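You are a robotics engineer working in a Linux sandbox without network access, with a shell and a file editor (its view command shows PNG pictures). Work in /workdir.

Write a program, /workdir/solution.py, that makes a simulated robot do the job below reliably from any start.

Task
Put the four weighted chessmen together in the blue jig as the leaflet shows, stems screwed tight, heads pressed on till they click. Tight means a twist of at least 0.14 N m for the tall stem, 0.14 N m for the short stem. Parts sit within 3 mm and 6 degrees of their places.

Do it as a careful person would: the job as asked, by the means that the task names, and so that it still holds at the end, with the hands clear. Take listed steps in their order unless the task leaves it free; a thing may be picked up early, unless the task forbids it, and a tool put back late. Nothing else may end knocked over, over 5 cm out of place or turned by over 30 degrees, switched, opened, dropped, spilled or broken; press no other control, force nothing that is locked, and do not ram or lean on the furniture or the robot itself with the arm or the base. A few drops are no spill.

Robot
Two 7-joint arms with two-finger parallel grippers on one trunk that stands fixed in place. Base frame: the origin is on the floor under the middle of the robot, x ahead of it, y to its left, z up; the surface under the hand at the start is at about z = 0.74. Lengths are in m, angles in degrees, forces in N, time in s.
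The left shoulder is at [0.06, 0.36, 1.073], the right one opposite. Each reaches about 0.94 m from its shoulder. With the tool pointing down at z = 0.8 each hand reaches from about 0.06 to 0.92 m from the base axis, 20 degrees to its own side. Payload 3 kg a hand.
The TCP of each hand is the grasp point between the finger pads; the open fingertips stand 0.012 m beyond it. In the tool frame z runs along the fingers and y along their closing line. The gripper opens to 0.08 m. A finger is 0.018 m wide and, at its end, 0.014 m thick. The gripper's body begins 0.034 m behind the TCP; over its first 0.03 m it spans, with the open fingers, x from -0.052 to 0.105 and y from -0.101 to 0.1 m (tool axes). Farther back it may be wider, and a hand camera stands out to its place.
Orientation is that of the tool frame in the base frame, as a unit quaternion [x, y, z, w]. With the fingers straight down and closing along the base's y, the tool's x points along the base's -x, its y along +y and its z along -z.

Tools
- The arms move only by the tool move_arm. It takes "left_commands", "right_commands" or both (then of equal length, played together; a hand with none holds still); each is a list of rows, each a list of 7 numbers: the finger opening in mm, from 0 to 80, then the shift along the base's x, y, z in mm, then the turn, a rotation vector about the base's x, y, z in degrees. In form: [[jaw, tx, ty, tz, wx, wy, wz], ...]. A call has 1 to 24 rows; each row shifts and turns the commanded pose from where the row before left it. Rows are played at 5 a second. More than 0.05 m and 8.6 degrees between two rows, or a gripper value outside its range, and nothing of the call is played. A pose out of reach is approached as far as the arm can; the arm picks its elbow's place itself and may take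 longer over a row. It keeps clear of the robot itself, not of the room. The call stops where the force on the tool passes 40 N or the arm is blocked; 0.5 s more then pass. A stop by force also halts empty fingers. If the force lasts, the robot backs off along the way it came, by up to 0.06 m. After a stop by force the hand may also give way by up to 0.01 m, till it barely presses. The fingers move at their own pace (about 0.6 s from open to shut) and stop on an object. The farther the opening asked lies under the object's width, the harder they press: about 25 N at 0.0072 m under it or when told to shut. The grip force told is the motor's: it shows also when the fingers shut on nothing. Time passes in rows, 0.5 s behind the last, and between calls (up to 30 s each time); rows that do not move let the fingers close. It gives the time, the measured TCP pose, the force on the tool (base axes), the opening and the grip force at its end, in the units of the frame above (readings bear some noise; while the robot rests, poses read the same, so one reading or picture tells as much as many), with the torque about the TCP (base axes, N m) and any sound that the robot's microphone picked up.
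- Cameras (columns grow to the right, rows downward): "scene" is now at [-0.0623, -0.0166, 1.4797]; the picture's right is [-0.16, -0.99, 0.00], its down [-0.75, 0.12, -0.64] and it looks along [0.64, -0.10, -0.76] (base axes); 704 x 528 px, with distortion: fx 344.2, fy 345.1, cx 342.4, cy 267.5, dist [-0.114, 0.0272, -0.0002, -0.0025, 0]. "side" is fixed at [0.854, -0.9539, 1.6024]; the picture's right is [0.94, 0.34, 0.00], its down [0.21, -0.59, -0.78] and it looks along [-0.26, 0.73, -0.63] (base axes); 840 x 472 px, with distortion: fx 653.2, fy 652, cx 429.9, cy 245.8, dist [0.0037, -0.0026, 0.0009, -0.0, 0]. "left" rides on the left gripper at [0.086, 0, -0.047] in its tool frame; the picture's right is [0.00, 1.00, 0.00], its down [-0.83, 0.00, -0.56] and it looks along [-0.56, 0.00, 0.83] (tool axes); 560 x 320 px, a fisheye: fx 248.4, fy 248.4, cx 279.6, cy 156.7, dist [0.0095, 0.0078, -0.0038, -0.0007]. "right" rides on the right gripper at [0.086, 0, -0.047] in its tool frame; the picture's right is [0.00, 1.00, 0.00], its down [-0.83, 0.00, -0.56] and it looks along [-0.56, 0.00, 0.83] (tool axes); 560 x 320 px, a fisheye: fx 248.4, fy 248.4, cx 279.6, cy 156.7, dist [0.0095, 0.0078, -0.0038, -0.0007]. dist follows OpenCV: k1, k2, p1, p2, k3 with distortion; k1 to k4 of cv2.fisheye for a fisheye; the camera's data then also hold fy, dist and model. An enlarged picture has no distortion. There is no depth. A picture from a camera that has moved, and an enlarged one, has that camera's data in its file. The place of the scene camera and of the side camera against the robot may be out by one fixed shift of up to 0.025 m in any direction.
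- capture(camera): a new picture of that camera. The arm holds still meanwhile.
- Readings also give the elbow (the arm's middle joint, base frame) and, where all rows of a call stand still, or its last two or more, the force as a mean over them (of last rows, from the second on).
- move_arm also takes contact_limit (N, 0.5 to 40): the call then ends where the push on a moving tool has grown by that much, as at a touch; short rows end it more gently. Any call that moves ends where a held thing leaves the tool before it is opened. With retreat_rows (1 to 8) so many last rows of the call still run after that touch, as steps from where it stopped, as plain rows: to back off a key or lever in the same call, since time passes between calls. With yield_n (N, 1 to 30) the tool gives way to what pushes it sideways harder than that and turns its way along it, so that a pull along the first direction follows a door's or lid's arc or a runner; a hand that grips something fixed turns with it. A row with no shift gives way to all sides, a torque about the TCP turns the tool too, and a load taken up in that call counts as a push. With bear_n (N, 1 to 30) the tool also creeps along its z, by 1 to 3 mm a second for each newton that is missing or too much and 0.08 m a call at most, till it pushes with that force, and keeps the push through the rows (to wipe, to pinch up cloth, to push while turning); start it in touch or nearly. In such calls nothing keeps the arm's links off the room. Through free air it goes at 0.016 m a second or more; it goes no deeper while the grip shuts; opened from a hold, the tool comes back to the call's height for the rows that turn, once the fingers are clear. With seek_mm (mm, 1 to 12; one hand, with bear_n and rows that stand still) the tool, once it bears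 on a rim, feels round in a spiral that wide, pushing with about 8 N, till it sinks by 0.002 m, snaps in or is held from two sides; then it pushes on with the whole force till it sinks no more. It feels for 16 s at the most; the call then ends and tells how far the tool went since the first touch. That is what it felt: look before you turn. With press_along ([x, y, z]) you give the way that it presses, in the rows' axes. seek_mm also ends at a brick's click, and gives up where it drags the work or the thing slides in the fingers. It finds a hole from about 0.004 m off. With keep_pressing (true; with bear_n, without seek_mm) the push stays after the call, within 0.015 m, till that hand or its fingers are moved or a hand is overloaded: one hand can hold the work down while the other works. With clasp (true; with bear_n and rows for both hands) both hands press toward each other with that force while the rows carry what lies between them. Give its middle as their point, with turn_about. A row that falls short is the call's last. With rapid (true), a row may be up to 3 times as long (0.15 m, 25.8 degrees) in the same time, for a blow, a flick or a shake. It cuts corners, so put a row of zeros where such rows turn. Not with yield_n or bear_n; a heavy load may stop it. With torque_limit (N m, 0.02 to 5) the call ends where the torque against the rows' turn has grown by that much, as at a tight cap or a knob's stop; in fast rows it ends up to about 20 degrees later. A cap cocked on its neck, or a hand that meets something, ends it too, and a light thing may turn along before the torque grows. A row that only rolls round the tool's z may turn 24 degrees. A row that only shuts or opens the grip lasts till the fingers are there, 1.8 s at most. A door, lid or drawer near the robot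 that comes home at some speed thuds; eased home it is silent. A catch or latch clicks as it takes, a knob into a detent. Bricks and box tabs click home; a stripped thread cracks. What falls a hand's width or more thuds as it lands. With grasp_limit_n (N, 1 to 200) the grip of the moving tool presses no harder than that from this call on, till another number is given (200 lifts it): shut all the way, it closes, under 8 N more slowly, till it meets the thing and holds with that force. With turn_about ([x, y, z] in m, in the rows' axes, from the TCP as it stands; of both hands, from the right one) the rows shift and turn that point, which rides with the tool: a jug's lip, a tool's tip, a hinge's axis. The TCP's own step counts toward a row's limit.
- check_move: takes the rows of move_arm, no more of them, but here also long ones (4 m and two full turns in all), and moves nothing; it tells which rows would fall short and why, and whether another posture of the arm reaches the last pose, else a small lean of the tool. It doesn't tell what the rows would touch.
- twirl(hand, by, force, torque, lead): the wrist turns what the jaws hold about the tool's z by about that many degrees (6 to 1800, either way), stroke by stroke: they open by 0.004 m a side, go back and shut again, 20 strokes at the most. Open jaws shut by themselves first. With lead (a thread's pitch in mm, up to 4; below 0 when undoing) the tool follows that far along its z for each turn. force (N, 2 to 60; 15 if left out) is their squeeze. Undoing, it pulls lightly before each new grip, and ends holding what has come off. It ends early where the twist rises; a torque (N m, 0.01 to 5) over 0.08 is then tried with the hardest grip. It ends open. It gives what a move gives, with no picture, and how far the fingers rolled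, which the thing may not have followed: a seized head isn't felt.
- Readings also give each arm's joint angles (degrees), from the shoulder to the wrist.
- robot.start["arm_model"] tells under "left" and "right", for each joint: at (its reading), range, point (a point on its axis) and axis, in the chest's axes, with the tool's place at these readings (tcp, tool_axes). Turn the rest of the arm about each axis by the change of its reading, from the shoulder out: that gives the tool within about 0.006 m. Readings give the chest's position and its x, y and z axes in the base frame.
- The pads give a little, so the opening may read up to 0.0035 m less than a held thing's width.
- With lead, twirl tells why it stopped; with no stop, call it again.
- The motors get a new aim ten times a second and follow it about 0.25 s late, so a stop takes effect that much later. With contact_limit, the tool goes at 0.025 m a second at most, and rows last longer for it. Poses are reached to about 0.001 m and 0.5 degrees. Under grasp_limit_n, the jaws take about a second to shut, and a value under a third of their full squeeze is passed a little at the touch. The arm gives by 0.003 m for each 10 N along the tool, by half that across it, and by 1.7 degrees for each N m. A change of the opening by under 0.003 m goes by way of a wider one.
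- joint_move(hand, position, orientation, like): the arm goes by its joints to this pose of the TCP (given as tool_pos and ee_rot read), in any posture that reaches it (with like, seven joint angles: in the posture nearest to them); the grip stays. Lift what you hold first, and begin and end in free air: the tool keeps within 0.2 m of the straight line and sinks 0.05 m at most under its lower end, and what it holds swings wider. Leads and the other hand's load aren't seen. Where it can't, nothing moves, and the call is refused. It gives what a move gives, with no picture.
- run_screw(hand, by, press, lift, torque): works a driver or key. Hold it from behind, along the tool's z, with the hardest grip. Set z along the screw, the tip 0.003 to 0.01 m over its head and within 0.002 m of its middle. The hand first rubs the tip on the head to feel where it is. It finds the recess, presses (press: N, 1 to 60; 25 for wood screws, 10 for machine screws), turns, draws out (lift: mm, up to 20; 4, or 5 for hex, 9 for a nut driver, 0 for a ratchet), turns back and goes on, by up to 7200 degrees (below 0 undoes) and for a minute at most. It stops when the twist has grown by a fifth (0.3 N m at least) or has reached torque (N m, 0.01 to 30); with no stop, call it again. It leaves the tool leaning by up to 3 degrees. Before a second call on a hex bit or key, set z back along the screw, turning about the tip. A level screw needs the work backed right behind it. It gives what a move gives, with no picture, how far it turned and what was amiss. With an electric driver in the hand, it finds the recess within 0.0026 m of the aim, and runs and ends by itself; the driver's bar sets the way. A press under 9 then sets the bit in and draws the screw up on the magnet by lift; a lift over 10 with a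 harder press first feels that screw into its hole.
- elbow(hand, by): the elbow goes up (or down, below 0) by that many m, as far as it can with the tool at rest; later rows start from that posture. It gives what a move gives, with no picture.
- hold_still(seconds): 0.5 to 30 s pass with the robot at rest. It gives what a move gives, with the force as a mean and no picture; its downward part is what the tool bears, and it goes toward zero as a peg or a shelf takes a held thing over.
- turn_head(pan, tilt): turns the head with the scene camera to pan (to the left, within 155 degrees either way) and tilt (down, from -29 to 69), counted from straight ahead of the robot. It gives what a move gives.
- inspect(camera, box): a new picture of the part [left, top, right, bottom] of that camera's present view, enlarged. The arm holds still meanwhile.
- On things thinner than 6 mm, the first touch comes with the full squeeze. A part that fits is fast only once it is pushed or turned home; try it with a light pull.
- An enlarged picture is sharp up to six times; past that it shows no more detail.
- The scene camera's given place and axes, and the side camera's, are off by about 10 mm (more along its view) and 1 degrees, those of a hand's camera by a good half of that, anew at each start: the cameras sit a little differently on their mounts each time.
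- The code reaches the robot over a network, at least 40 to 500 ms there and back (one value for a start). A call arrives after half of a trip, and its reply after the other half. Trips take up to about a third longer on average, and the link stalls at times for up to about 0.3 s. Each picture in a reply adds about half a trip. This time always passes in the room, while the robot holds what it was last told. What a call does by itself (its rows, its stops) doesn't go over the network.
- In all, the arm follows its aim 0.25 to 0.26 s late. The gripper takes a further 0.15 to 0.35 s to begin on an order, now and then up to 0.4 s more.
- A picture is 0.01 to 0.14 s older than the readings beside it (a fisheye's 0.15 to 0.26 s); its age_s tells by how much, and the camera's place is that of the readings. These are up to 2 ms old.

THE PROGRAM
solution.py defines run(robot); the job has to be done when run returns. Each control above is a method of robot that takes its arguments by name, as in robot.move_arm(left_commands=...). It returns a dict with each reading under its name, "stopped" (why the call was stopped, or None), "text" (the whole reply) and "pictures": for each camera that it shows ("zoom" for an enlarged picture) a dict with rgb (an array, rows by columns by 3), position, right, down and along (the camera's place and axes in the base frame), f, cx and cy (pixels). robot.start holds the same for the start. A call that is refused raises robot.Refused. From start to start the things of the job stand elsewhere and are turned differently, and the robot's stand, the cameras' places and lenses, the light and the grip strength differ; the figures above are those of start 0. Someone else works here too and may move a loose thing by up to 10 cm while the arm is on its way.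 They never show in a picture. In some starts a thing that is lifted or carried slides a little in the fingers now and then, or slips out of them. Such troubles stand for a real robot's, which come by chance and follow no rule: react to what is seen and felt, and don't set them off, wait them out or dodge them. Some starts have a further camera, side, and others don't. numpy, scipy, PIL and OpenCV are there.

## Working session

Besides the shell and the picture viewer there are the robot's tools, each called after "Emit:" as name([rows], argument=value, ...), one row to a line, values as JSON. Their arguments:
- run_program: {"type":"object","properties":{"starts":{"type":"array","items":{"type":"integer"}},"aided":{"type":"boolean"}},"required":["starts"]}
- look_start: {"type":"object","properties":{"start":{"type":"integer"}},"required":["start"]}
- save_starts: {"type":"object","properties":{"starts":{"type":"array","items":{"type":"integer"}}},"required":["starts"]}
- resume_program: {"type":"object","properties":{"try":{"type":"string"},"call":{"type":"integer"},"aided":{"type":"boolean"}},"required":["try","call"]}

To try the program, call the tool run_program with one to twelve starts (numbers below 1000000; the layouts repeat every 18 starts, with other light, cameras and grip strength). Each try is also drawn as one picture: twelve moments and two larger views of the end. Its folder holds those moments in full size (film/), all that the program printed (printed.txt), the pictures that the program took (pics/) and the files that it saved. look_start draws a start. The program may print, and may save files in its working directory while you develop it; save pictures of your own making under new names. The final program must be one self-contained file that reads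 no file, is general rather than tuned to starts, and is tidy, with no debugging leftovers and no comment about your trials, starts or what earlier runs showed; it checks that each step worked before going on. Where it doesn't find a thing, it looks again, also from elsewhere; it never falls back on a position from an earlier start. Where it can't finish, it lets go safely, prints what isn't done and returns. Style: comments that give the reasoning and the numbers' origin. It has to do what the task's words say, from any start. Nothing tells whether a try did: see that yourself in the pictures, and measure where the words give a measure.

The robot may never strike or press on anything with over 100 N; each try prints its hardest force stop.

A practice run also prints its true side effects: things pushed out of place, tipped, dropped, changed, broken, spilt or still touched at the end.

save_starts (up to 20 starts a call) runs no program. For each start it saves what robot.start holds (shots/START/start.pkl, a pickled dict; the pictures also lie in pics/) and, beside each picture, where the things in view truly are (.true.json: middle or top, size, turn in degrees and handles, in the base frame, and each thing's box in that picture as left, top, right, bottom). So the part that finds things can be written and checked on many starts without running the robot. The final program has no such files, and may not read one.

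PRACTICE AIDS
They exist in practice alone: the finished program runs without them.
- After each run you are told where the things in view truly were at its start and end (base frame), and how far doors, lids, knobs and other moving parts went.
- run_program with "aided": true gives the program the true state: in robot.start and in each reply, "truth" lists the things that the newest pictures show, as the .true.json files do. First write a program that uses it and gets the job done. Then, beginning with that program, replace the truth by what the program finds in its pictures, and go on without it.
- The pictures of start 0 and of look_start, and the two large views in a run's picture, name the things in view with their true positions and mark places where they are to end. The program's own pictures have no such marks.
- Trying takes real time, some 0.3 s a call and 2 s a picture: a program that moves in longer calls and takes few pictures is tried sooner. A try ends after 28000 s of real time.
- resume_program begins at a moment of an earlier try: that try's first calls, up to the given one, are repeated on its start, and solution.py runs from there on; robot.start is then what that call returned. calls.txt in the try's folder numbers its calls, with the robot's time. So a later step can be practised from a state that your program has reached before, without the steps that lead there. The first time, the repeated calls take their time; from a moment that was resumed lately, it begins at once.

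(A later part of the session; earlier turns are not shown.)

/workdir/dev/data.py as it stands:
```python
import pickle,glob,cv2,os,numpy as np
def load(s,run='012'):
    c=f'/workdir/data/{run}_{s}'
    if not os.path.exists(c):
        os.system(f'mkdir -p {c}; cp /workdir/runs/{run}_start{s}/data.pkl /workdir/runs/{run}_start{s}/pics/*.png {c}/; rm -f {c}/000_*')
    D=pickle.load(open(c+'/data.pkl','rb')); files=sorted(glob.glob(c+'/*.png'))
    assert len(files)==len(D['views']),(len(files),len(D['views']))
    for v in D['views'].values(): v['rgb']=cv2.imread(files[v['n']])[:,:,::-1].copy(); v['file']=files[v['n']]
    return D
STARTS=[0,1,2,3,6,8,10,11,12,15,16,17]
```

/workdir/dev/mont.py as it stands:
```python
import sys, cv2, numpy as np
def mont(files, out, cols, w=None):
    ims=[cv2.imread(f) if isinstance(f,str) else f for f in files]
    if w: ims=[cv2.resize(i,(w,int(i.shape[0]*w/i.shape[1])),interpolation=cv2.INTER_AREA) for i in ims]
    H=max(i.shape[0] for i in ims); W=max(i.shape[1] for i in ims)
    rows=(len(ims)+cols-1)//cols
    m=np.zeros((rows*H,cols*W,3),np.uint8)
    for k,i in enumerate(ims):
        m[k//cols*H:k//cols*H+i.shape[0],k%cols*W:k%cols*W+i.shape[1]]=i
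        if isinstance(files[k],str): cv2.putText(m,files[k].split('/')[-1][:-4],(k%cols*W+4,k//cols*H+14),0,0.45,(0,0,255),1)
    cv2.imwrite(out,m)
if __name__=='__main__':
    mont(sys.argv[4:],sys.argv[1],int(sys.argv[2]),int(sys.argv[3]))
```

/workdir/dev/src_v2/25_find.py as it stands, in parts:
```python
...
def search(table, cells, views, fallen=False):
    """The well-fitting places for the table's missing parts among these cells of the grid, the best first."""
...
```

```bash
cd /workdir && cat > /tmp/turnstat.py <<'E'
import glob,re,collections
rows=[]
for f in sorted(glob.glob('/workdir/data/0[23]*/*/log.txt'))+sorted(glob.glob('/workdir/data/01[678]/*/log.txt')):
    prev=None
    for l in open(f):
        m=re.search(r'at home (\w+ \w+) head pic (\d+).*yaw (-?\d+) tilt',l)
        if m: prev=(m.group(1),int(m.group(2)),int(m.group(3)))
        m=re.search(r'turn error (-?[\d.]+) ([\d.]+)',l)
        if m and prev:
            per={'white king':180,'black queen':45,'white bishop':180,'black rook':90}[prev[0]]
            d=(float(m.group(1))+prev[2]+per/2)%per-per/2
            rows.append((prev[0],f.split('/')[3],f.split('/')[4],prev[1],prev[2],float(m.group(1)),d,float(m.group(2))))
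import numpy as np
for n in ['white king','black queen','white bishop','black rook']:
    d=np.array([r[6] for r in rows if r[0]==n])
    print(n,len(d),np.round(d.mean(),2),np.round(d.std(),2),np.round(np.abs(d).max(),1))
    for r in rows:
        if r[0]==n and abs(r[6])>2.5: print('   ',r)
E
python3 /tmp/turnstat.py
```

```text
white king 61 0.43 1.77 7.9
    ('white king', '027', '226', 233, 0, 3.91, 3.9099999999999966, 0.55)
    ('white king', '032', '1014', 169, 0, 7.9, 7.900000000000006, 0.57)
    ('white king', '032', '1014', 173, 1, -8.1, -7.099999999999994, 0.45)
    ('white king', '032', '1025', 166, 1, 1.95, 2.950000000000003, 0.49)
    ('white king', '018', '124', 351, -5, 7.93, 2.930000000000007, 0.49)
black queen 48 -0.04 0.79 2.2
white bishop 104 0.47 1.78 9.0
    ('white bishop', '027', '218', 168, -148, -29.15, 2.8499999999999943, 0.57)
    ('white bishop', '027', '220', 145, -180, 5.91, 5.909999999999997, 0.35)
    ('white bishop', '028', '246', 187, 180, 6.03, 6.029999999999973, 0.34)
    ('white bishop', '032', '1012', 204, 179, -3.11, -4.110000000000014, 0.67)
    ('white bishop', '017', '15', 150, -49, -122.9, 8.099999999999994, 0.34)
    ('white bishop', '017', '26', 206, -151, -25.9, 3.0999999999999943, 0.39)
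    ('white bishop', '018', '112', 169, -180, 8.96, 8.960000000000008, 0.35)
black rook 48 -0.02 0.48 1.1
```

```bash
cd /workdir && for p in "027 220" "028 246" "018 112" "032 1012" "027 226" "017 15"; do set -- $p; echo == $p; grep -E "at home white (bishop|king) head|turn error|final white" data/$1/$2/log.txt | cut -c1-150; done; ls data/032/1014/pics | sed -n '330,360p'; cat dev/lib.py
```

```text
== 027 220
1249.2 turn error -0.09 0.7
1295.7 at home white bishop head pic 141 score 0.69 moved [1.2 0.1 1.1] [ 0.1 -0.  -0. ] true-found [-0.6 -0.1 -2. ] yaw 74 tilt 0
1297.8 at home white bishop head pic 143 score 0.68 moved [1.2 0.1 1.1] [ 0.1 -0.  -0. ] true-found [-0.6 -0.2 -2. ] yaw 74 tilt 0
1297.8 turn error 105.91 0.52
1319.9 at home white bishop head pic 145 score 0.66 moved [-0.1  0.3  1. ] [0.1 0.1 0. ] true-found [ 0.7 -0.4 -1.9] yaw -180 tilt 0
1319.9 turn error 5.91 0.35
1339.3 at home white bishop head pic 147 score 0.74 moved [0.6 0.6 1.7] [ 0.1 -0.   0. ] true-found [ 0.1 -0.7 -2.7] yaw -175 tilt 0
1344.0 at home white bishop head pic 149 score 0.69 moved [-0.8  0.1  1.7] [-0.   0.1 -0. ] true-found [ 1.4 -0.1 -2.7] yaw -175 tilt 0
1344.0 turn error -4.09 0.51
1361.5 at home white bishop head pic 151 score 0.77 moved [0.4 0.5 0.9] [ 0.1 -0.   0. ] true-found [ 0.2 -0.5 -1.8] yaw -179 tilt 1
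1366.2 at home white bishop head pic 153 score 0.66 moved [-0.3  0.4  0.8] [ 0.1  0.1 -0. ] true-found [ 0.9 -0.4 -1.7] yaw -179 tilt 1
1366.2 turn error -0.09 0.5
1441.5 turn error -0.09 0.8
1489.1 at home white king head pic 174 score 0.74 moved [-0.   1.2  0.5] [-0.1 -0.   0. ] true-found [ 0.4 -1.3 -1.4] yaw 1 tilt 0
1491.2 at home white king head pic 176 score 0.74 moved [-0.2  1.3 -0.2] [-0.   0.2 -0. ] true-found [ 0.6 -1.3 -0.7] yaw 1 tilt 0
1491.2 turn error -1.09 0.65
1495.9 final white bishop head pic 179 score 0.65 moved [-0.7  0.1  0.3] [ 0.   0.7 -0. ] true-found [ 1.3 -0.2 -1.3] yaw -179 tilt 1
1495.9 final white king head pic 181 score 0.69 moved [-0.6 -0.   0.5] [ 0.2  1.7 -0. ] true-found [ 1.  -0.  -1.4] yaw 1 tilt 0
== 028 246
1677.1 turn error 0.03 0.73
1728.6 at home white bishop head pic 181 score 0.66 moved [0.6 0.1 1.4] [0.1 0.  0. ] true-found [ 0.  -1.1 -2.4] yaw -76 tilt 0
1731.8 at home white bishop head pic 183 score 0.66 moved [ 0.5 -0.1  1.3] [0.1 0.1 0. ] true-found [ 0.1 -0.8 -2.4] yaw -76 tilt 0
1731.8 turn error -103.97 0.67
1753.6 at home white bishop head pic 185 score 0.7 moved [ 0.7 -0.   1.1] [ 0.1 -0.1 -0. ] true-found [-0.  -0.9 -2.1] yaw 180 tilt 1
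1759.4 at home white bishop head pic 187 score 0.64 moved [ 0.5 -0.1  0.8] [ 0.  -0.1 -0. ] true-found [ 0.2 -0.8 -1.9] yaw 180 tilt 1
1759.4 turn error 6.03 0.34
1777.2 at home white bishop head pic 189 score 0.7 moved [0.6 0.1 1.2] [-0.  -0.1  0. ] true-found [ 0.  -1.  -2.2] yaw -174 tilt 1
1783.1 at home white bishop head pic 191 score 0.67 moved [0.7 0.1 0.9] [ 0.1 -0.1 -0. ] true-found [-0.  -1.  -1.9] yaw -174 tilt 1
1783.1 turn error -4.97 0.57
1801.6 at home white bishop head pic 193 score 0.69 moved [0.2 0.1 1.3] [-0. -0.  0.] true-found [ 0.4 -1.1 -2.4] yaw -179 tilt 0
1807.3 at home white bishop head pic 195 score 0.57 moved [-0.1 -0.1  0.5] [ 0. -0.  0.] true-found [ 0.7 -0.9 -1.6] yaw -179 tilt 0
1807.3 turn error -0.97 0.57
1861.0 turn error 1.03 0.84
1951.8 at home white king head pic 216 score 0.84 moved [ 0.9 -0.3  0.8] [ 0.1 -0.1 -0. ] true-found [-0.2 -0.7 -1.8] yaw -1 tilt 0
1955.1 at home white king head pic 218 score 0.82 moved [ 1.  -0.3  0.7] [ 0.1 -0.1 -0. ] true-found [-0.3 -0.6 -1.7] yaw -1 tilt 0
1955.1 turn error 0.03 0.65
1961.7 final white bishop head pic 221 score 0.65 moved [-0.9 -0.   0.3] [-0.3  0.6 -0. ] true-found [ 1.5 -0.9 -1.3] yaw -179 tilt 0
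1961.7 final white king head pic 223 score 0.76 moved [-0.5 -0.1  0.3] [-0.4  1.4 -0. ] true-found [ 1.2 -0.9 -1.3] yaw -1 tilt 0
== 018 112
1572.6 turn error -0.04 0.72
1634.2 at home white bishop head pic 163 score 0.72 moved [-0.3 -0.1  0.2] [ 0.   0.1 -0. ] true-found [ 0.2  0.4 -0.9] yaw 78 tilt 1
1637.5 at home white bishop head pic 165 score 0.73 moved [-0.1 -0.3 -0. ] [ 0.   0.1 -0. ] true-found [ 0.1  0.6 -0.6] yaw 78 tilt 1
1643.7 at home white bishop head pic 167 score 0.7 moved [0.6 0.9 1. ] [ 0.1  0.  -0. ] true-found [-0.6 -0.6 -1.7] yaw 78 tilt 1
1643.7 turn error 101.96 0.6
1671.6 at home white bishop head pic 169 score 0.68 moved [0.1 0.1 0.3] [-0.1  0.   0. ] true-found [-0.1  0.2 -1. ] yaw -180 tilt 2
1671.6 turn error 8.96 0.35
1696.9 at home white bishop head pic 171 score 0.69 moved [ 0.1 -0.5  1.3] [-0.1  0.  -0. ] true-found [-0.2  0.8 -2. ] yaw -171 tilt 2
1703.2 at home white bishop head pic 173 score 0.77 moved [-0.8  0.1  1.8] [-0.1  0.1 -0. ] true-found [ 0.8  0.2 -2.4] yaw -171 tilt 2
1703.2 turn error -7.04 0.5
1726.6 at home white bishop head pic 175 score 0.67 moved [ 0.2 -0.4  1. ] [-0.1  0.   0. ] true-found [-0.2  0.7 -1.7] yaw -178 tilt 2
1732.6 at home white bishop head pic 177 score 0.76 moved [-0.5  0.1  1.2] [-0.1  0.1 -0. ] true-found [ 0.4  0.2 -1.9] yaw -178 tilt 2
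1732.6 turn error -1.04 0.49
1821.3 turn error -0.04 0.86
1879.0 at home white king head pic 198 score 0.8 moved [-0.5  0.1  1.2] [-0.1  0.1  0. ] true-found [ 0.4  0.2 -1.9] yaw 0 tilt 0
1882.3 at home white king head pic 200 score 0.78 moved [-0.3  0.1  1.1] [-0. -0. -0.] true-found [ 0.2  0.2 -1.8] yaw 0 tilt 0
1882.3 turn error -1.04 0.83
1888.4 final white bishop head pic 203 score 0.62 moved [-0.7 -0.2  0.1] [ 0.   0.5 -0. ] true-found [ 0.7  0.5 -0.8] yaw -178 tilt 2
1888.4 final white king head pic 205 score 0.71 moved [-0.5 -0.1  0.2] [ 0.6  1.5 -0. ] true-found [ 0.4  0.4 -0.8] yaw 0 tilt 0
== 032 1012
1729.7 turn error -0.11 0.68
1780.4 at home white bishop head pic 196 score 0.61 moved [ 0.6 -0.8 -0.4] [ 0.1  0.  -0. ] true-found [ 0.3  0.6 -0.4] yaw 77 tilt 1
1783.4 at home white bishop head pic 198 score 0.63 moved [ 0.7 -0.9 -0.1] [0.1 0.  0. ] true-found [ 0.2  0.7 -0.7] yaw 77 tilt 1
1788.9 at home white bishop head pic 200 score 0.76 moved [0.5 0.7 1.7] [0. 0. 0.] true-found [ 0.3 -0.9 -2.5] yaw 77 tilt 1
1788.9 turn error 102.89 0.68
1815.0 at home white bishop head pic 202 score 0.67 moved [-0.2 -0.1  1.4] [-0.   0.1 -0. ] true-found [ 1.1 -1.  -2.2] yaw 179 tilt 2
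1822.8 at home white bishop head pic 204 score 0.65 moved [-0.6 -0.9 -0.5] [ 0.  0. -0.] true-found [ 1.5 -0.3 -0.3] yaw 179 tilt 2
1822.8 turn error -3.11 0.67
1855.1 at home white bishop head pic 206 score 0.74 moved [ 0.1 -0.3  1.5] [-0.1 -0.  -0. ] true-found [ 0.7  0.2 -2.4] yaw 176 tilt 3
1860.6 at home white bishop head pic 208 score 0.68 moved [-0.2 -0.4 -0. ] [-0.1  0.  -0. ] true-found [ 1.1  0.2 -0.8] yaw 176 tilt 3
1860.6 turn error 5.89 0.52
1881.8 at home white bishop head pic 210 score 0.72 moved [ 0.3 -0.2  1.6] [-0. -0.  0.] true-found [ 0.5 -1.  -2.5] yaw -179 tilt 3
1887.3 at home white bishop head pic 212 score 0.72 moved [-0.1 -0.5 -0.1] [-0.  0. -0.] true-found [ 0.9 -0.7 -0.8] yaw -179 tilt 3
1887.3 turn error 0.89 0.5
1986.5 turn error -2.11 0.81
2042.3 at home white king head pic 233 score 0.79 moved [-0.1  1.1  0.1] [ 0.1 -0.1  0. ] true-found [ 0.7 -1.2 -0.9] yaw 0 tilt 0
2045.3 at home white king head pic 235 score 0.76 moved [-0.2  1.2  0.6] [-0.1  0.   0. ] true-found [ 0.8 -1.3 -1.4] yaw 0 tilt 0
2045.3 turn error -0.11 0.63
2051.0 final white bishop head pic 238 score 0.63 moved [-0.6 -0.5  0.1] [ 0.1  0.3 -0. ] true-found [ 1.5 -0.6 -0.9] yaw -179 tilt 3
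2051.0 final white king head pic 240 score 0.71 moved [-0.5  0.4  0.1] [ 0.2  1.4 -0. ] true-found [ 1.  -0.5 -0.9] yaw 0 tilt 0
== 027 226
1592.9 turn error -0.09 0.7
1636.3 at home white bishop head pic 209 score 0.75 moved [-0.4  0.3  1.1] [0.  0.1 0. ] true-found [ 0.6 -0.1 -2.1] yaw 167 tilt 0
1638.5 at home white bishop head pic 211 score 0.77 moved [-0.6  0.5  1.7] [-0.   0.1  0. ] true-found [ 0.9 -0.3 -2.7] yaw 167 tilt 0
1638.5 turn error 12.91 0.57
1660.3 at home white bishop head pic 213 score 0.63 moved [ 0.8 -0.1  2.2] [-0.1 -0.  -0. ] true-found [-0.6  0.3 -3.2] yaw 179 tilt 1
1665.4 at home white bishop head pic 215 score 0.8 moved [-0.7  0.   2. ] [-0.1  0.   0. ] true-found [ 0.9  0.2 -3. ] yaw 179 tilt 1
1665.4 turn error 1.91 0.58
1708.4 turn error 0.91 0.83
1749.5 at home white king head pic 231 score 0.82 moved [ 0.8  0.1 -0.3] [ 0. -0. -0.] true-found [-0.9  0.1 -0.8] yaw 0 tilt 0
1751.7 at home white king head pic 233 score 0.84 moved [ 0.7  0.  -0.1] [-0.1 -0.   0. ] true-found [-0.7  0.2 -0.9] yaw 0 tilt 0
1751.7 turn error 3.91 0.55
1774.9 at home white king head pic 235 score 0.83 moved [0.1 0.5 0.2] [0.1 0.1 0. ] true-found [-0.1 -0.3 -1.2] yaw 4 tilt 1
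1774.9 turn error -3.09 0.53
1788.8 at home white king head pic 237 score 0.82 moved [0.2 0.8 0.5] [ 0.1  0.1 -0. ] true-found [-0.2 -0.6 -1.5] yaw 0 tilt 1
1788.8 turn error -0.09 0.52
1793.2 final white bishop head pic 240 score 0.64 moved [-0.9 -0.3  0.4] [-0.2  0.8 -0. ] true-found [ 1.1  0.5 -1.4] yaw 179 tilt 1
1793.2 final white king head pic 242 score 0.81 moved [-0.5 -0.3  0.3] [-0.4  0.7 -0. ] true-found [ 0.4  0.5 -1.3] yaw 0 tilt 1
== 017 15
1342.5 turn error 1.1 0.74
1386.0 at home white bishop head pic 148 score 0.61 moved [-0.2  0.   0.2] [0. 0. 0.] true-found [ 0.1 -0.8 -0.3] yaw -49 tilt 0
1388.2 at home white bishop head pic 150 score 0.59 moved [-0.3 -0.   0.1] [0. 0. 0.] true-found [ 0.1 -0.7 -0.3] yaw -49 tilt 0
1388.2 turn error -122.9 0.34
1409.8 at home white bishop head pic 152 score 0.66 moved [-0.7  0.5  1.6] [-0.1  0.  -0. ] true-found [ 0.5 -1.3 -1.8] yaw -172 tilt 1
1409.8 turn error -6.9 0.5
1425.3 at home white bishop head pic 154 score 0.65 moved [-0.2  0.4  0.7] [ 0. -0.  0.] true-found [ 0.1 -1.1 -0.9] yaw -178 tilt 0
1425.3 turn error 0.1 0.72
1726.5 turn error -0.9 0.85
1763.9 at home white king head pic 210 score 0.78 moved [ 0.7 -0.3  0.8] [-0.  0. -0.] true-found [-0.6 -0.4 -1. ] yaw 0 tilt 0
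1766.1 at home white king head pic 212 score 0.77 moved [ 0.8 -0.5  0.8] [-0. -0. -0.] true-found [-0.7 -0.3 -1. ] yaw 0 tilt 0
1766.1 turn error 0.1 0.64
1771.2 final white bishop head pic 215 score 0.62 moved [-0.8  0.3  0.2] [ 0.   0.7 -0. ] true-found [ 0.6 -1.1 -0.4] yaw -178 tilt 0
1771.2 final white king head pic 217 score 0.79 moved [-0.4 -0.1  0.2] [-0.1  1.3 -0. ] true-found [ 0.5 -0.6 -0.4] yaw 0 tilt 0
897_zoom.png
900_left.json
900_left.png
901_zoom.json
901_zoom.png
914_left.json
914_left.png
915_zoom.json
915_zoom.png
918_left.json
918_left.png
919_zoom.json
919_zoom.png
920_scene.json
920_scene.png
923_left.json
923_left.png
924_zoom.json
924_zoom.png
934_left.json
934_left.png
935_zoom.json
935_zoom.png
954_left.json
954_left.png
955_zoom.json
955_zoom.png
958_left.json
958_left.png
959_zoom.json
959_zoom.png
import glob,sys
src=''.join(open(f).read() for f in sorted(glob.glob('/workdir/dev/src/*.py')))
open('/workdir/dev/_all.py','w').write(src)
sys.path.insert(0,'/workdir/dev')
from _all import *
from data import load,STARTS
from mont import mont
def draw(view,things,scale=1,crop=None,color=(0,255,0)):
    im=cv2.resize(view.lens['rgb'][:,:,::-1],None,fx=scale,fy=scale,interpolation=cv2.INTER_CUBIC).copy()
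    for t in things:
        if not view.shows(t.centre): continue
        for u in (view.project(outline_of(t,view)[0])+0.5)*scale-0.5: cv2.circle(im,(int(round(u[0])),int(round(u[1]))),0 if scale<3 else 1,color,-1)
    if crop is not None:
        c=(view.project(crop[0])*scale).astype(int); h=int(crop[1]*view.sharpness(crop[0])*scale)
        im=cv2.getRectSubPix(im,(2*h,2*h),(float(c[0]),float(c[1])))
    return im
def views_of(D,mounts):
    V={}
    for k,v in D['views'].items():
        cam=k.split('_')[0] if k.startswith(('left','right')) else 'scene'
        V[k]=View(v,cam,mounts[cam])
    return V
KINDS={k.name:k for k in (LARGE_FOOT,SMALL_FOOT,LARGE_WEIGHT,SMALL_WEIGHT,TALL_STEM,SHORT_STEM,KING,QUEEN,BISHOP,ROOK)}
def true_things(T,V=None):
    out=[]
    for t in T:
        k=KINDS[t['name'].replace('steel ','')]
        th=Thing(k,'steel',[t['centre'][0]*1000,t['centre'][1]*1000,t['foot_top_z'][0]*1000],about_z(t['yaw'])); th.true_tilt=t['tilt']
        if k.role!='weight' and V is not None:
            b=np.nanmedian([v.sample('black',th.centre[None])[0] for v in V.values()]); th.tone='white' if b>95 else 'black'
        out.append(th)
    return out
```

```bash
cd /workdir && sed -n 1,522p solution.py
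```

```text
"""Puts four weighted chessmen together in the blue jig: feet, weights, stems, heads, as the leaflet orders it.

1. The head's camera finds the jig. Both hands photograph it with the wrist turned all ways, which gives the jig's
   exact place and corrects each camera's mount.
2. The parts are found by laying the outlines of their known shapes on the edges in the pictures. Each part is
   looked at again right before it is taken, in the fingers, and on its place.
3. A part that can't go home in one move (too far, hemmed in, fallen over) is first stood on a free spot.
4. Parts are lowered till they touch. Stems are twirled down and their twist is proved by the wrist's torque.
   Heads are pressed till they click and then turned to face as in the leaflet.
5. Any step that goes wrong raises Trouble: the hands are emptied, the table is surveyed anew, the step is repeated.
"""
import contextlib
import functools
import itertools
import math

import cv2
import numpy as np
from scipy.ndimage import gaussian_filter1d
from scipy.spatial import ConvexHull, cKDTree
from scipy.spatial.transform import Rotation

# Lengths are in mm and angles in degrees throughout; only the robot's own calls use metres.
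UP = np.array([0.0, 0.0, 1.0])


def turn(vector):
    """The matrix of a rotation vector."""
    return cv2.Rodrigues(np.radians(np.asarray(vector, float)))[0]


def turn_between(a, b):
    """The rotation vector, in base axes, that takes orientation a to b."""
    return Rotation.from_matrix(b @ a.T).as_rotvec(degrees=True)


def swing(a, b):
    """The matrix of the shortest turn from direction a to direction b."""
    hinge = np.cross(a, b)
    return turn(unit(hinge) * math.degrees(math.atan2(length(hinge), a @ b)))


def about_z(angle):
    return turn([0, 0, angle])


def tool_axes(yaw, lean=0.0):
    """Fingers down, closing line level. A positive lean lowers the camera's side of the hand."""
    return about_z(yaw) @ turn([0, -lean, 0]) @ np.diag([-1.0, 1.0, -1.0])


def yaw_of(tool):
    return math.degrees(math.atan2(-tool[0, 1], tool[1, 1]))


def lean_of(up):
    """The tool's lean, from the upward direction in its frame."""
    return math.degrees(math.atan2(-up[0], -up[2]))


def bearing(vector):
    return math.degrees(math.atan2(vector[1], vector[0]))


def wrap(angle, period=360.0):
    return (angle + period / 2) % period - period / 2


def length(vector):
    return float(np.linalg.norm(vector))


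def unit(vectors):
    return vectors / (np.linalg.norm(vectors, axis=-1, keepdims=True) + 1e-9)


# ---------------------------------------------------------------------------------------------------------
# The things of the job. Sizes were measured in enlarged pictures of the parts. A shape is a list of convex
# pieces, each given by its corners; z is the part's axis and z = 0 its underside.

def lathe(*rings, sides=24, centre=(0.0, 0.0)):
    """A convex piece turned from (radius, height) pairs."""
    angles = np.arange(sides) * 2 * math.pi / sides
    return np.vstack([np.c_[centre[0] + r * np.cos(angles), centre[1] + r * np.sin(angles), np.full(sides, z)]
                      for r, z in rings])


def block(xs, ys, zs):
    return np.array(list(itertools.product(xs, ys, zs)), float)


def hexagon(flats, *heights):
    return lathe(*[(flats / math.sqrt(3), z) for z in heights], sides=6)


def foot_shape(flats):
    return [hexagon(flats, 0, 14), lathe((3.9, 14), (3.9, 34), sides=12)]


def stem_shape(rim, waist, collar):
    return [lathe((rim, 0), (rim, 5), (rim - 1.5, 6.2)), lathe((rim - 1.5, 6), (rim - 1.5, 11.3), waist[0]),
            lathe(*waist), lathe(waist[1], (7.5, 31)), lathe((7.5, 31), (7.5, collar - 7)),
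            lathe((7.5, collar - 7), (11, collar - 3), (11, collar)),
            lathe((3.35, collar), (3.35, collar + 8), sides=12)]


def ring_of(count, radius, start=0.0):
    return [about_z(start + i * 360 / count)[:2, 0] * radius for i in range(count)]


NECK = [lathe((10, 0), (10, 3), (8.5, 4.2)), lathe((8.5, 4), (8.5, 13.5))]
MITRE = [(8.5, 10), (10.2, 16), (10, 22), (7, 29), (3.5, 32)]
MERLON_TOPS = [np.array([about_z(45 + 90 * i + angle) @ [radius, 0, 28] for radius, half in ((13, 31.5), (9.5, -26.5))
                         for angle in np.linspace(-half, half, 5)]) for i in range(4)]


def edge_loops(loops, spacing=0.7):
    """Points along closed chains of edges; each row holds a point and its edge's direction."""
    rows = []
    for corners in loops:
        for a, b in zip(corners, np.roll(corners, -1, 0)):
            count = max(1, round(length(b - a) / spacing))
            rows += [np.r_[a + (b - a) * (i + 0.5) / count, b - a] for i in range(count)]
    return np.array(rows)


def slit_edge(height):
    """Where a plane through that height on the axis, rising by 0.9 toward -x, cuts the bishop's mitre."""
    angles, z = np.radians(np.linspace(93, 267, 30)), height
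    for _ in range(8):
        radius = np.interp(z, *np.transpose(MITRE)[::-1])
        z = height - 0.9 * radius * np.cos(angles)
    return np.c_[radius * np.cos(angles), radius * np.sin(angles), z]


def skin_of(pieces, spacing=3.0):
    """Points all over the surface, for measuring clearances."""
    points = []
    for piece in pieces:
        for a, b, c in piece[ConvexHull(piece).simplices]:
            count = math.ceil(max(length(a - b), length(b - c), length(a - c)) / spacing)
            u, v = np.argwhere(np.tri(count + 1)[::-1]).T[:, :, None] / count
            points.append(a + u * (b - a) + v * (c - a))
    return thin_out(np.vstack(points), spacing)


def thin_out(points, spacing):
    return points[np.unique(np.rint(points / spacing), axis=0, return_index=True)[1]]


class Kind:
    """A sort of part. `grip` holds the height of the TCP and that of the band which the pads touch, `middle` is
    the height of its centre of mass, and after a turn by `period` its outline is the same (0: after any turn).
    `shown` are the pieces whose outline is looked for, and `marks` the edges that tell how a head is turned."""

    def __init__(self, name, pieces, grip, grip_width, middle, period=0, shown=None, marks=()):
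        self.name, self.pieces, self.period, self.marks = name, pieces, period, edge_loops(marks)
        self.role = name.split()[-1]
        self.most_tilt = 90 if self.role == 'weight' else 180  # a weight is the same either way up
        (self.grip_at, self.band), self.grip_width, self.middle = grip, grip_width, middle
        self.shown = shown or pieces
        self.corners = np.vstack(pieces)
        self.height = self.corners[:, 2].max()
        self.radius = np.hypot(*self.corners[:, :2].T).max()
        # Let go at little more than half of the tilt that would tip it over, it drops back on its underside.
        underside = self.corners[self.corners[:, 2] == 0]
        self.safe_tilt = 0.55 * math.degrees(math.atan2(underside[:, 1].max(), middle))
        self.skin = skin_of(pieces)
        self.box = np.array([[self.corners.min(0), self.corners.max(0)]])
        self.faces = [ConvexHull(piece).equations for piece in pieces]
        lattice = block(*[np.arange(low + 1.5, high, 3) for low, high in self.box[0].T])
        self.core = lattice[self.contains(lattice)]

    def contains(self, points):
        return np.any([(points @ faces[:, :3].T + faces[:, 3]).max(1) < 0 for faces in self.faces], axis=0)

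    def rest_height(self, axes):
        """How high its centre of mass is over level ground."""
        return -((self.corners - UP * self.middle) @ axes[2]).min()

    def upright_axes(self):
        step = {'rack': 3, 'foot': 12}.get(self.role, 45)
        return [about_z(yaw) for yaw in range(0, max(1, self.period), step)]

    def fallen_axes(self):
        """The ways it can lie: at each tilt where its middle is lower than at the tilts next to it."""
        spin = about_z(30 if self.role == 'foot' else 90)
        poses = [turn([0, tilt, 0]) @ spin for tilt in range(182)]
        level = np.array([self.rest_height(axes) for axes in poses])
        rests = [i for i in range(45, self.most_tilt + 1) if level[i] <= level[i - 8:i + 9].min()]
        return [about_z(yaw) @ poses[i] for i in rests for yaw in range(0, 360 if i < 178 else 1, 12)]

    def any_axes(self):
        """All ways it can be turned, 15 to 20 degrees apart."""
        spins = (0, 20, 40) if self.role == 'foot' else (0,)
        return [about_z(heading) @ turn([0, tilt, 0]) @ about_z(spin) for spin in spins
                for tilt in range(0, self.most_tilt + 1, 15)
                for heading in np.linspace(0, 360, max(1, round(20 * math.sin(math.radians(tilt)))), endpoint=False)]


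def weight_kind(name, width):
    # Polished steel mirrors the table in its side, so only the top face shows a dependable outline.
    return Kind(name, [lathe((width / 2, 0), (width / 2, 10))], (14, 6.5), width, 5,
                shown=[lathe((width / 2, 10), sides=36)])


LARGE_FOOT = Kind('large foot', foot_shape(46), (19.2, 10.8), 46, 8, 60)
SMALL_FOOT = Kind('small foot', foot_shape(40), (19.2, 10.8), 40, 8, 60)
LARGE_WEIGHT = weight_kind('large weight', 28)
SMALL_WEIGHT = weight_kind('small weight', 23)
TALL_STEM = Kind('tall stem', stem_shape(19, [(12.5, 17.5), (9, 25)], 73), (53, 51), 15, 30)
SHORT_STEM = Kind('short stem', stem_shape(16.5, [(10.4, 16.5), (8.4, 24)], 53), (38, 36.5), 15, 22)
KING = Kind('king head', NECK + [lathe((8.5, 13.5), (13, 26), (13, 28), (7, 31)),
                                 block((-2.25, 2.25), (-2.25, 2.25), (31, 46)),
                                 block((-7, 7), (-2.25, 2.25), (37, 42))], (25, 27), 26, 19, 180,
            marks=[block(xs, (-2.25, 2.25), [z])[[0, 1, 3, 2]]
                   for xs, z in (((-7, -2.25), 42), ((-2.25, 2.25), 46), ((2.25, 7), 42))])
QUEEN = Kind('queen head', NECK + [lathe((8.5, 13.5), (14, 28), (14, 30)), lathe((6, 30), (4, 32), (0.1, 33))]
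             + [lathe((1.7, 30), (1.7, 32), (0.8, 33), sides=6, centre=c) for c in ring_of(8, 11.7)],
             (26, 28), 28, 19, 45, marks=[lathe((1.6, 32), sides=12, centre=c) for c in ring_of(8, 11.7)])
BISHOP = Kind('bishop head', [NECK[0], lathe((8.5, 4), (8.5, 10)), lathe(*MITRE)], (20, 18), 20.4, 16,
              marks=[np.vstack([slit_edge(18.05), slit_edge(16.35)[::-1]])])
ROOK = Kind('rook head', [lathe((10, 0), (10, 6)), lathe((10, 6), (13, 10), (13, 22))]
            + [np.vstack([top, top - 6 * UP]) for top in MERLON_TOPS], (19, 16), 26, 14, 90, marks=MERLON_TOPS)
RACK_PLATE = block((-115, 115), (-22, 22), (0, 8))
RACK = Kind('grey rack', [RACK_PLATE] + [lathe((3.2, 8), (3.2, 16), centre=(x, 0)) for x in (-90, -30, 30, 90)],
            (0, 0), 0, 4, 180, shown=[RACK_PLATE])

# The jig's x runs along its row of pockets from the rook to the king, its y from the back to the labels.
JIG = Kind('blue jig', [block((-152, 152), (-36, 46), (0, 13))], (0, 0), 0, 6, 360)
JIG_TABS = skin_of([block((side * 152, side * 172), (-12, 12), (0, 11)) for side in (-1, 1)])
POCKET_FLOOR, POCKET_PLAY = 8.0, 1.2

# The leaflet's chessmen: the pocket's place along the jig, the colour, and the parts from the bottom up.
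CHESSMEN = {
    'rook': (-114, 'black', (SMALL_FOOT, SMALL_WEIGHT, SHORT_STEM, ROOK)),
    'bishop': (-38, 'white', (SMALL_FOOT, SMALL_WEIGHT, SHORT_STEM, BISHOP)),
    'queen': (38, 'black', (LARGE_FOOT, LARGE_WEIGHT, TALL_STEM, QUEEN)),
    'king': (114, 'white', (LARGE_FOOT, LARGE_WEIGHT, TALL_STEM, KING)),
}


class Thing:
    """A part, the rack or the jig, where it is believed to be; `score` is how much of its outline was seen."""

    def __init__(self, kind, tone, at, axes, score=0.0):
        self.kind, self.tone, self.score = kind, tone, score
        self.at, self.axes = np.array(at, float), np.array(axes, float)

    def __str__(self):
        return f'{self.tone} {self.kind.name}'

    def moved(self, at=None, axes=None):
        return Thing(self.kind, self.tone, self.at if at is None else at, self.axes if axes is None else axes)

    def place(self, points):
        return np.asarray(points, float) @ self.axes.T + self.at

    def local(self, points):
        return (points - self.at) @ self.axes

    def in_frame(self, origin, axes):
        return self.moved((self.at - origin) @ axes, axes.T @ self.axes)

    def from_frame(self, origin, axes):
        return self.moved(origin + axes @ self.at, axes @ self.axes)

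    @property
    def centre(self):
        return self.at + self.axes[:, 2] * self.kind.middle

    @property
    def tilt(self):
        return math.degrees(math.acos(np.clip(self.axes[2, 2], -1, 1)))

    @property
    def yaw(self):
        return bearing(self.axes[:, 0])

    @property
    def skin(self):
        return self.place(self.kind.skin)

    def overlaps(self, other):
        """Whether the two share more of their room than a weight does with the stud in its hole (12 %)."""
        return length(self.centre - other.centre) < 80 and any(
            a.kind.contains(a.local(b.place(b.kind.core))).mean() > 0.18 for a, b in ((self, other), (other, self)))


# ---------------------------------------------------------------------------------------------------------
# Seeing: outlines of the known shapes are laid on the edges in the pictures.

class View:
    """A picture with its camera. `mount` corrects the camera's given place and axes, in the camera's own axes."""

    def __init__(self, picture, camera, mount):
        self.lens, self.camera = picture, camera
        self.size = np.array(picture['rgb'].shape[1::-1])
        u, _, vt = np.linalg.svd([picture['right'], picture['down'], picture['along']])
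        self.given = np.array(picture['position']) * 1000, (u @ vt).T
        self.correct(mount)

    def correct(self, mount):
        self.eye = self.given[0] + self.given[1] @ mount[:3]
        self.axes = self.given[1] @ turn(mount[3:])

    def project(self, points):
        lens = self.lens
        seen = (points - self.eye) @ self.axes
        xy = seen[..., :2] / np.maximum(seen[..., 2:], 1e-3)
        r2 = (xy ** 2).sum(-1, keepdims=True)
        if lens.get('model') == 'fisheye':
            r = np.sqrt(r2) + 1e-9
            angle = np.arctan(r)
            xy = xy * angle * np.polyval([*lens['dist'][::-1], 1], angle ** 2) / r
        elif lens.get('model'):
            k1, k2, p1, p2, k3 = lens['dist']
            xy = (xy * np.polyval([k3, k2, k1, 1], r2) + 2 * xy * (xy @ [p2, p1])[..., None] + r2 * [p2, p1])
        return xy * [lens['f'], lens.get('fy', lens['f'])] + [lens['cx'], lens['cy']]

    def sharpness(self, point):
        """Pixels for each mm at that point."""
        return self.lens['f'] / length(point - self.eye)

    def usable(self, columns, rows):
        inside = (columns >= 0) & (rows >= 0) & (columns <= self.size[0] - 1) & (rows <= self.size[1] - 1)
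        if self.lens.get('model') != 'fisheye':
            return inside
        # The fingers fill the bottom of a hand's picture, and the lens leaves its corners black.
        right, down = (columns - self.lens['cx']) / self.lens['f'], (rows - self.lens['cy']) / self.lens['f']
        return inside & (down < 0.27) & (np.hypot(right, down) < 1.0)

    def shows(self, point, margin=0.0):
        around = margin * np.array([[1, 0, 0], [-1, 0, 0], [0, 1, 0], [0, -1, 0]])
        return self.usable(*self.project(point + around).T).all()

    @functools.lru_cache(maxsize=8)
    def layers(self):
        """Each tone has a measure that rises from a thing of that tone to the wood or the jig around it."""
        rgb = cv2.GaussianBlur(self.lens['rgb'].astype(np.float32), (0, 0), 0.6)
        rgb[~self.usable(*np.ogrid[:self.size[1], :self.size[0]][::-1])] = np.nan
        red, green, blue = cv2.split(rgb)
        high, low = np.maximum(np.maximum(red, green), blue), np.minimum(np.minimum(red, green), blue)
        return {'black': high, 'white': high - 1.35 * low, 'steel': high - low, 'blue': red - blue,
                'pocket': 3 * blue, 'warmth': (red - blue) / (red + blue + 20)}

    def wood(self):
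        """The table's warmth and brightness in this picture; it is the warmest large thing in any of them."""
        warmth, light = self.layers()['warmth'][::3, ::3], self.layers()['black'][::3, ::3]
        table = warmth > 0.35
        return (np.median(warmth[table]), np.median(light[table])) if table.mean() > 0.03 else (0.6, 190.0)

    def lookup(self, name, pixels):
        flat = np.clip(pixels, -9, 9999).astype(np.float32).reshape(-1, pixels.shape[-2], 2)
        values = cv2.remap(self.layers()[name], flat, None, cv2.INTER_LINEAR, borderValue=np.nan)
        return values.reshape(pixels.shape[:-1])

    def sample(self, name, points):
        return self.lookup(name, self.project(points))

    def contrast(self, tone, inside, outside, greys):
        """The rise from pixels inside a thing of that tone to pixels outside it. With `greys`, the thing may be
        seen against the rack or another part, where any step in brightness counts."""
        rise = self.lookup(tone, outside) - self.lookup(tone, inside)
        if greys:
            light = self.lookup('black', outside)
            grey = self.lookup('steel', outside) < 0.4 * light + 10
            rise = np.maximum(rise, 2 * grey * abs(light - self.lookup('black', inside)))
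        return rise


# The hand cameras' place and line of sight in the tool frame, from the robot's description.
CAMERA_PLACE, CAMERA_ALONG = np.array([86.0, 0, -47]), np.array([-0.56, 0, 0.83])


class Cameras:
    def __init__(self, robot):
        self.robot = robot
        self.mounts = {camera: np.zeros(6) for camera in ('scene', 'left', 'right')}

    def capture(self, camera):
        return self.view(self.robot.capture(camera=camera), camera, camera)

    def enlarge(self, whole, points):
        """An enlarged picture of the part of the present view that holds these points."""
        pixels = whole.project(points)
        low = np.clip(pixels.min(0), 0, whole.size - 40)
        high = np.clip(pixels.max(0), low + 40, whole.size)
        return self.view(self.robot.inspect(camera=whole.camera, box=[*map(float, low), *map(float, high)]),
                         'zoom', whole.camera)

    def view(self, reply, name, camera):
        return View(reply['pictures'][name], camera, self.mounts[camera])


def outline(pieces, eye, spacing):
    """Points on the outline of a union of convex pieces as seen from `eye`, and the outward normals there."""
    middle = np.vstack(pieces).mean(0)
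    distance = length(middle - eye)
    axes = about_z(bearing(middle - eye)) @ turn([0, math.degrees(math.acos((middle - eye)[2] / distance)), 0])

    def flatten(points):
        seen = (points - eye) @ axes
        return seen[:, :2] / seen[:, 2:] * distance

    hulls, points, tangents = [], [], []
    for piece in pieces:
        flat = flatten(piece).astype(np.float32)
        loop = cv2.convexHull(flat, returnPoints=False)[:, 0]
        hulls.append(flat[loop])
        loop = np.append(loop, loop[0])
        run = np.append(0, np.hypot(*(flat[loop[1:]] - flat[loop[:-1]]).T).cumsum())
        marks = np.arange(spacing / 2, run[-1], spacing)
        side = np.searchsorted(run, marks) - 1
        edge = piece[loop[side + 1]] - piece[loop[side]]
        points.append(piece[loop[side]] + edge * ((marks - run[side]) / (run[side + 1] - run[side]))[:, None])
        tangents.append(edge)
    points = np.vstack(points)
    normals = unit(np.cross(np.vstack(tangents), points - eye))
    if len(pieces) > 1:
        # A point is on the union's outline if half a mm farther out no piece covers the view.
        low = np.vstack(hulls).min(0) - 2
        cover = np.zeros(((np.vstack(hulls).max(0) - low + 2) * 5).astype(int)[::-1], np.uint8)
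        for hull in hulls:
            cv2.fillConvexPoly(cover, np.rint((hull - low) * 5).astype(np.int32), 1)
        column, row = np.rint((flatten(points + 0.5 * normals) - low) * 5).astype(int).T
        free = cover[row, column] == 0
        points, normals = points[free], normals[free]
    return points, normals


def rim_outline(weight, eye):
    """On its edge a weight mirrors the table in its faces; then it is the rim that shows, between its two edges."""
    rim = lathe((weight.kind.radius, 0), (weight.kind.radius, weight.kind.height), sides=72)
    points, outward, axis = weight.place(rim), unit(rim * [1, 1, 0]) @ weight.axes.T, weight.axes[:, 2]
    normals = unit(np.cross(np.cross(axis, outward), points - eye))
    normals *= np.sign(normals @ axis * (rim[:, 2] - weight.kind.middle))[:, None]
    facing = (outward * unit(eye - points)).sum(1)
    seen = facing > 0.3 * facing.max()
    return points[seen], normals[seen]


def outline_of(thing, view, spacing=None):
    if thing.kind.role == 'weight' and 60 < thing.tilt < 120:
        return rim_outline(thing, view.eye)
    spacing = spacing or max(0.8, 2.0 / view.sharpness(thing.at), thing.kind.radius / 40)
    return outline([thing.place(piece) for piece in thing.kind.shown], view.eye, spacing)


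def find_edges(view, tone, points, normals, reach, greys=False):
    """For each outline point, how far out (mm) the contrast is strongest, and a weight from 0 to 1 for that.

    Points outside the picture get the weight NaN."""
    pixel = 1 / view.sharpness(points.mean(0))
    step = max(pixel / 2, reach / 24)
    span = max(1, round(max(pixel, 0.25) / step))
    count = math.ceil(max(reach, 1.5 * pixel) / step)
    offsets = np.arange(-count - span, count + span + 1) * step
    start = view.project(points)
    pixels = start[:, None] + (view.project(points + normals) - start)[:, None] * offsets[:, None]
    rise = view.contrast(tone, pixels[:, :-2 * span], pixels[:, 2 * span:], greys)
    unseen = np.isnan(rise).any(1)
    rise[unseen] = 0
    best = (rise * (1 - 0.4 * np.linspace(-1, 1, rise.shape[1]) ** 2))[:, 1:-1].argmax(1) + 1
    before, peak, after = (rise[np.arange(len(best)), best + k] for k in (-1, 0, 1))
    fraction = np.clip((after - before) / (2 * np.maximum(2 * peak - before - after, 1e-3)), -1, 1)
    if tone == 'black':
        # In a black part's own shadow all steps are smaller by as much as the light is.
        light = view.lookup('black', pixels[np.arange(len(best)), best + 2 * span])
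        peak = peak * np.clip(view.wood[1] / (np.nan_to_num(light) + 1), 1, 3)
    weight = np.clip((peak - 8) / 25, 0, 1)
    return offsets[best + span] + fraction * step, np.where(unseen, np.nan, weight)


def solve_robustly(rows, misses, weights, noise, prior_rows, prior_misses):
    """Least squares in which edges that belong to something else lose their say."""
    change = np.zeros(rows.shape[1])
    for widen in (3.0, 2.0, 1.3, 1.0, 1.0):
        say = weights / (1 + ((rows @ change - misses) / (noise * widen)) ** 2) ** 2 / noise ** 2
        normal = (rows * say[:, None]).T
        change = np.linalg.solve(normal @ rows + prior_rows.T @ prior_rows,
                                 normal @ misses + prior_rows.T @ prior_misses)
    return change


def motion_rows(points, normals, pivot):
    """How far each outline point moves along its normal for a shift (mm) and a turn (degrees) about `pivot`."""
    return np.c_[normals, np.radians(np.cross(points - pivot, normals))]


def fit(thing, views, slack, reaches=(3.0, 1.5, 1.0), frame=np.eye(3), greys=False, pivot=None):
    """The thing moved so that its outline lies on the pictures' edges, with its score.

    `slack` is how far it may be expected to shift (mm) and turn (degrees) along the axes of `frame`. It turns
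    about its middle unless a pivot is given."""
    views = [view for view in views if view.shows(thing.centre)]
    fitted, total, pivot = thing.moved(), np.zeros(6), thing.local(thing.centre if pivot is None else pivot)
    if not views:
        return fitted
    prior = np.kron(np.eye(2), frame.T) / np.array(slack)[:, None]
    for reach in reaches:
        found = []
        for view in views:
            points, normals = outline_of(fitted, view)
            misses, weights = find_edges(view, thing.tone, points, normals, reach, greys)
            noise = math.hypot(0.12, 0.4 / view.sharpness(thing.at), reach / 6)
            found.append(np.c_[motion_rows(points, normals, fitted.place(pivot)), misses, weights, 0 * misses + noise])
        found = np.vstack(found)
        found = found[~np.isnan(found[:, 7])]
        if len(found) < 10:
            return thing.moved()
        rows, (misses, weights, noise) = found[:, :6], found[:, 6:].T
        # Neighbouring points share their errors, so they count for a quarter each.
        change = solve_robustly(rows, misses, weights / 4, noise, prior, -prior @ total)
        total += change
        pivot_at, fitted.axes = fitted.place(pivot) + change[:3], turn(change[3:]) @ fitted.axes
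        fitted.at = pivot_at - fitted.axes @ pivot
        fitted.score = float(np.mean(weights * np.exp(-((rows @ change - misses) / (noise + 0.3)) ** 2)))
    return fitted
```

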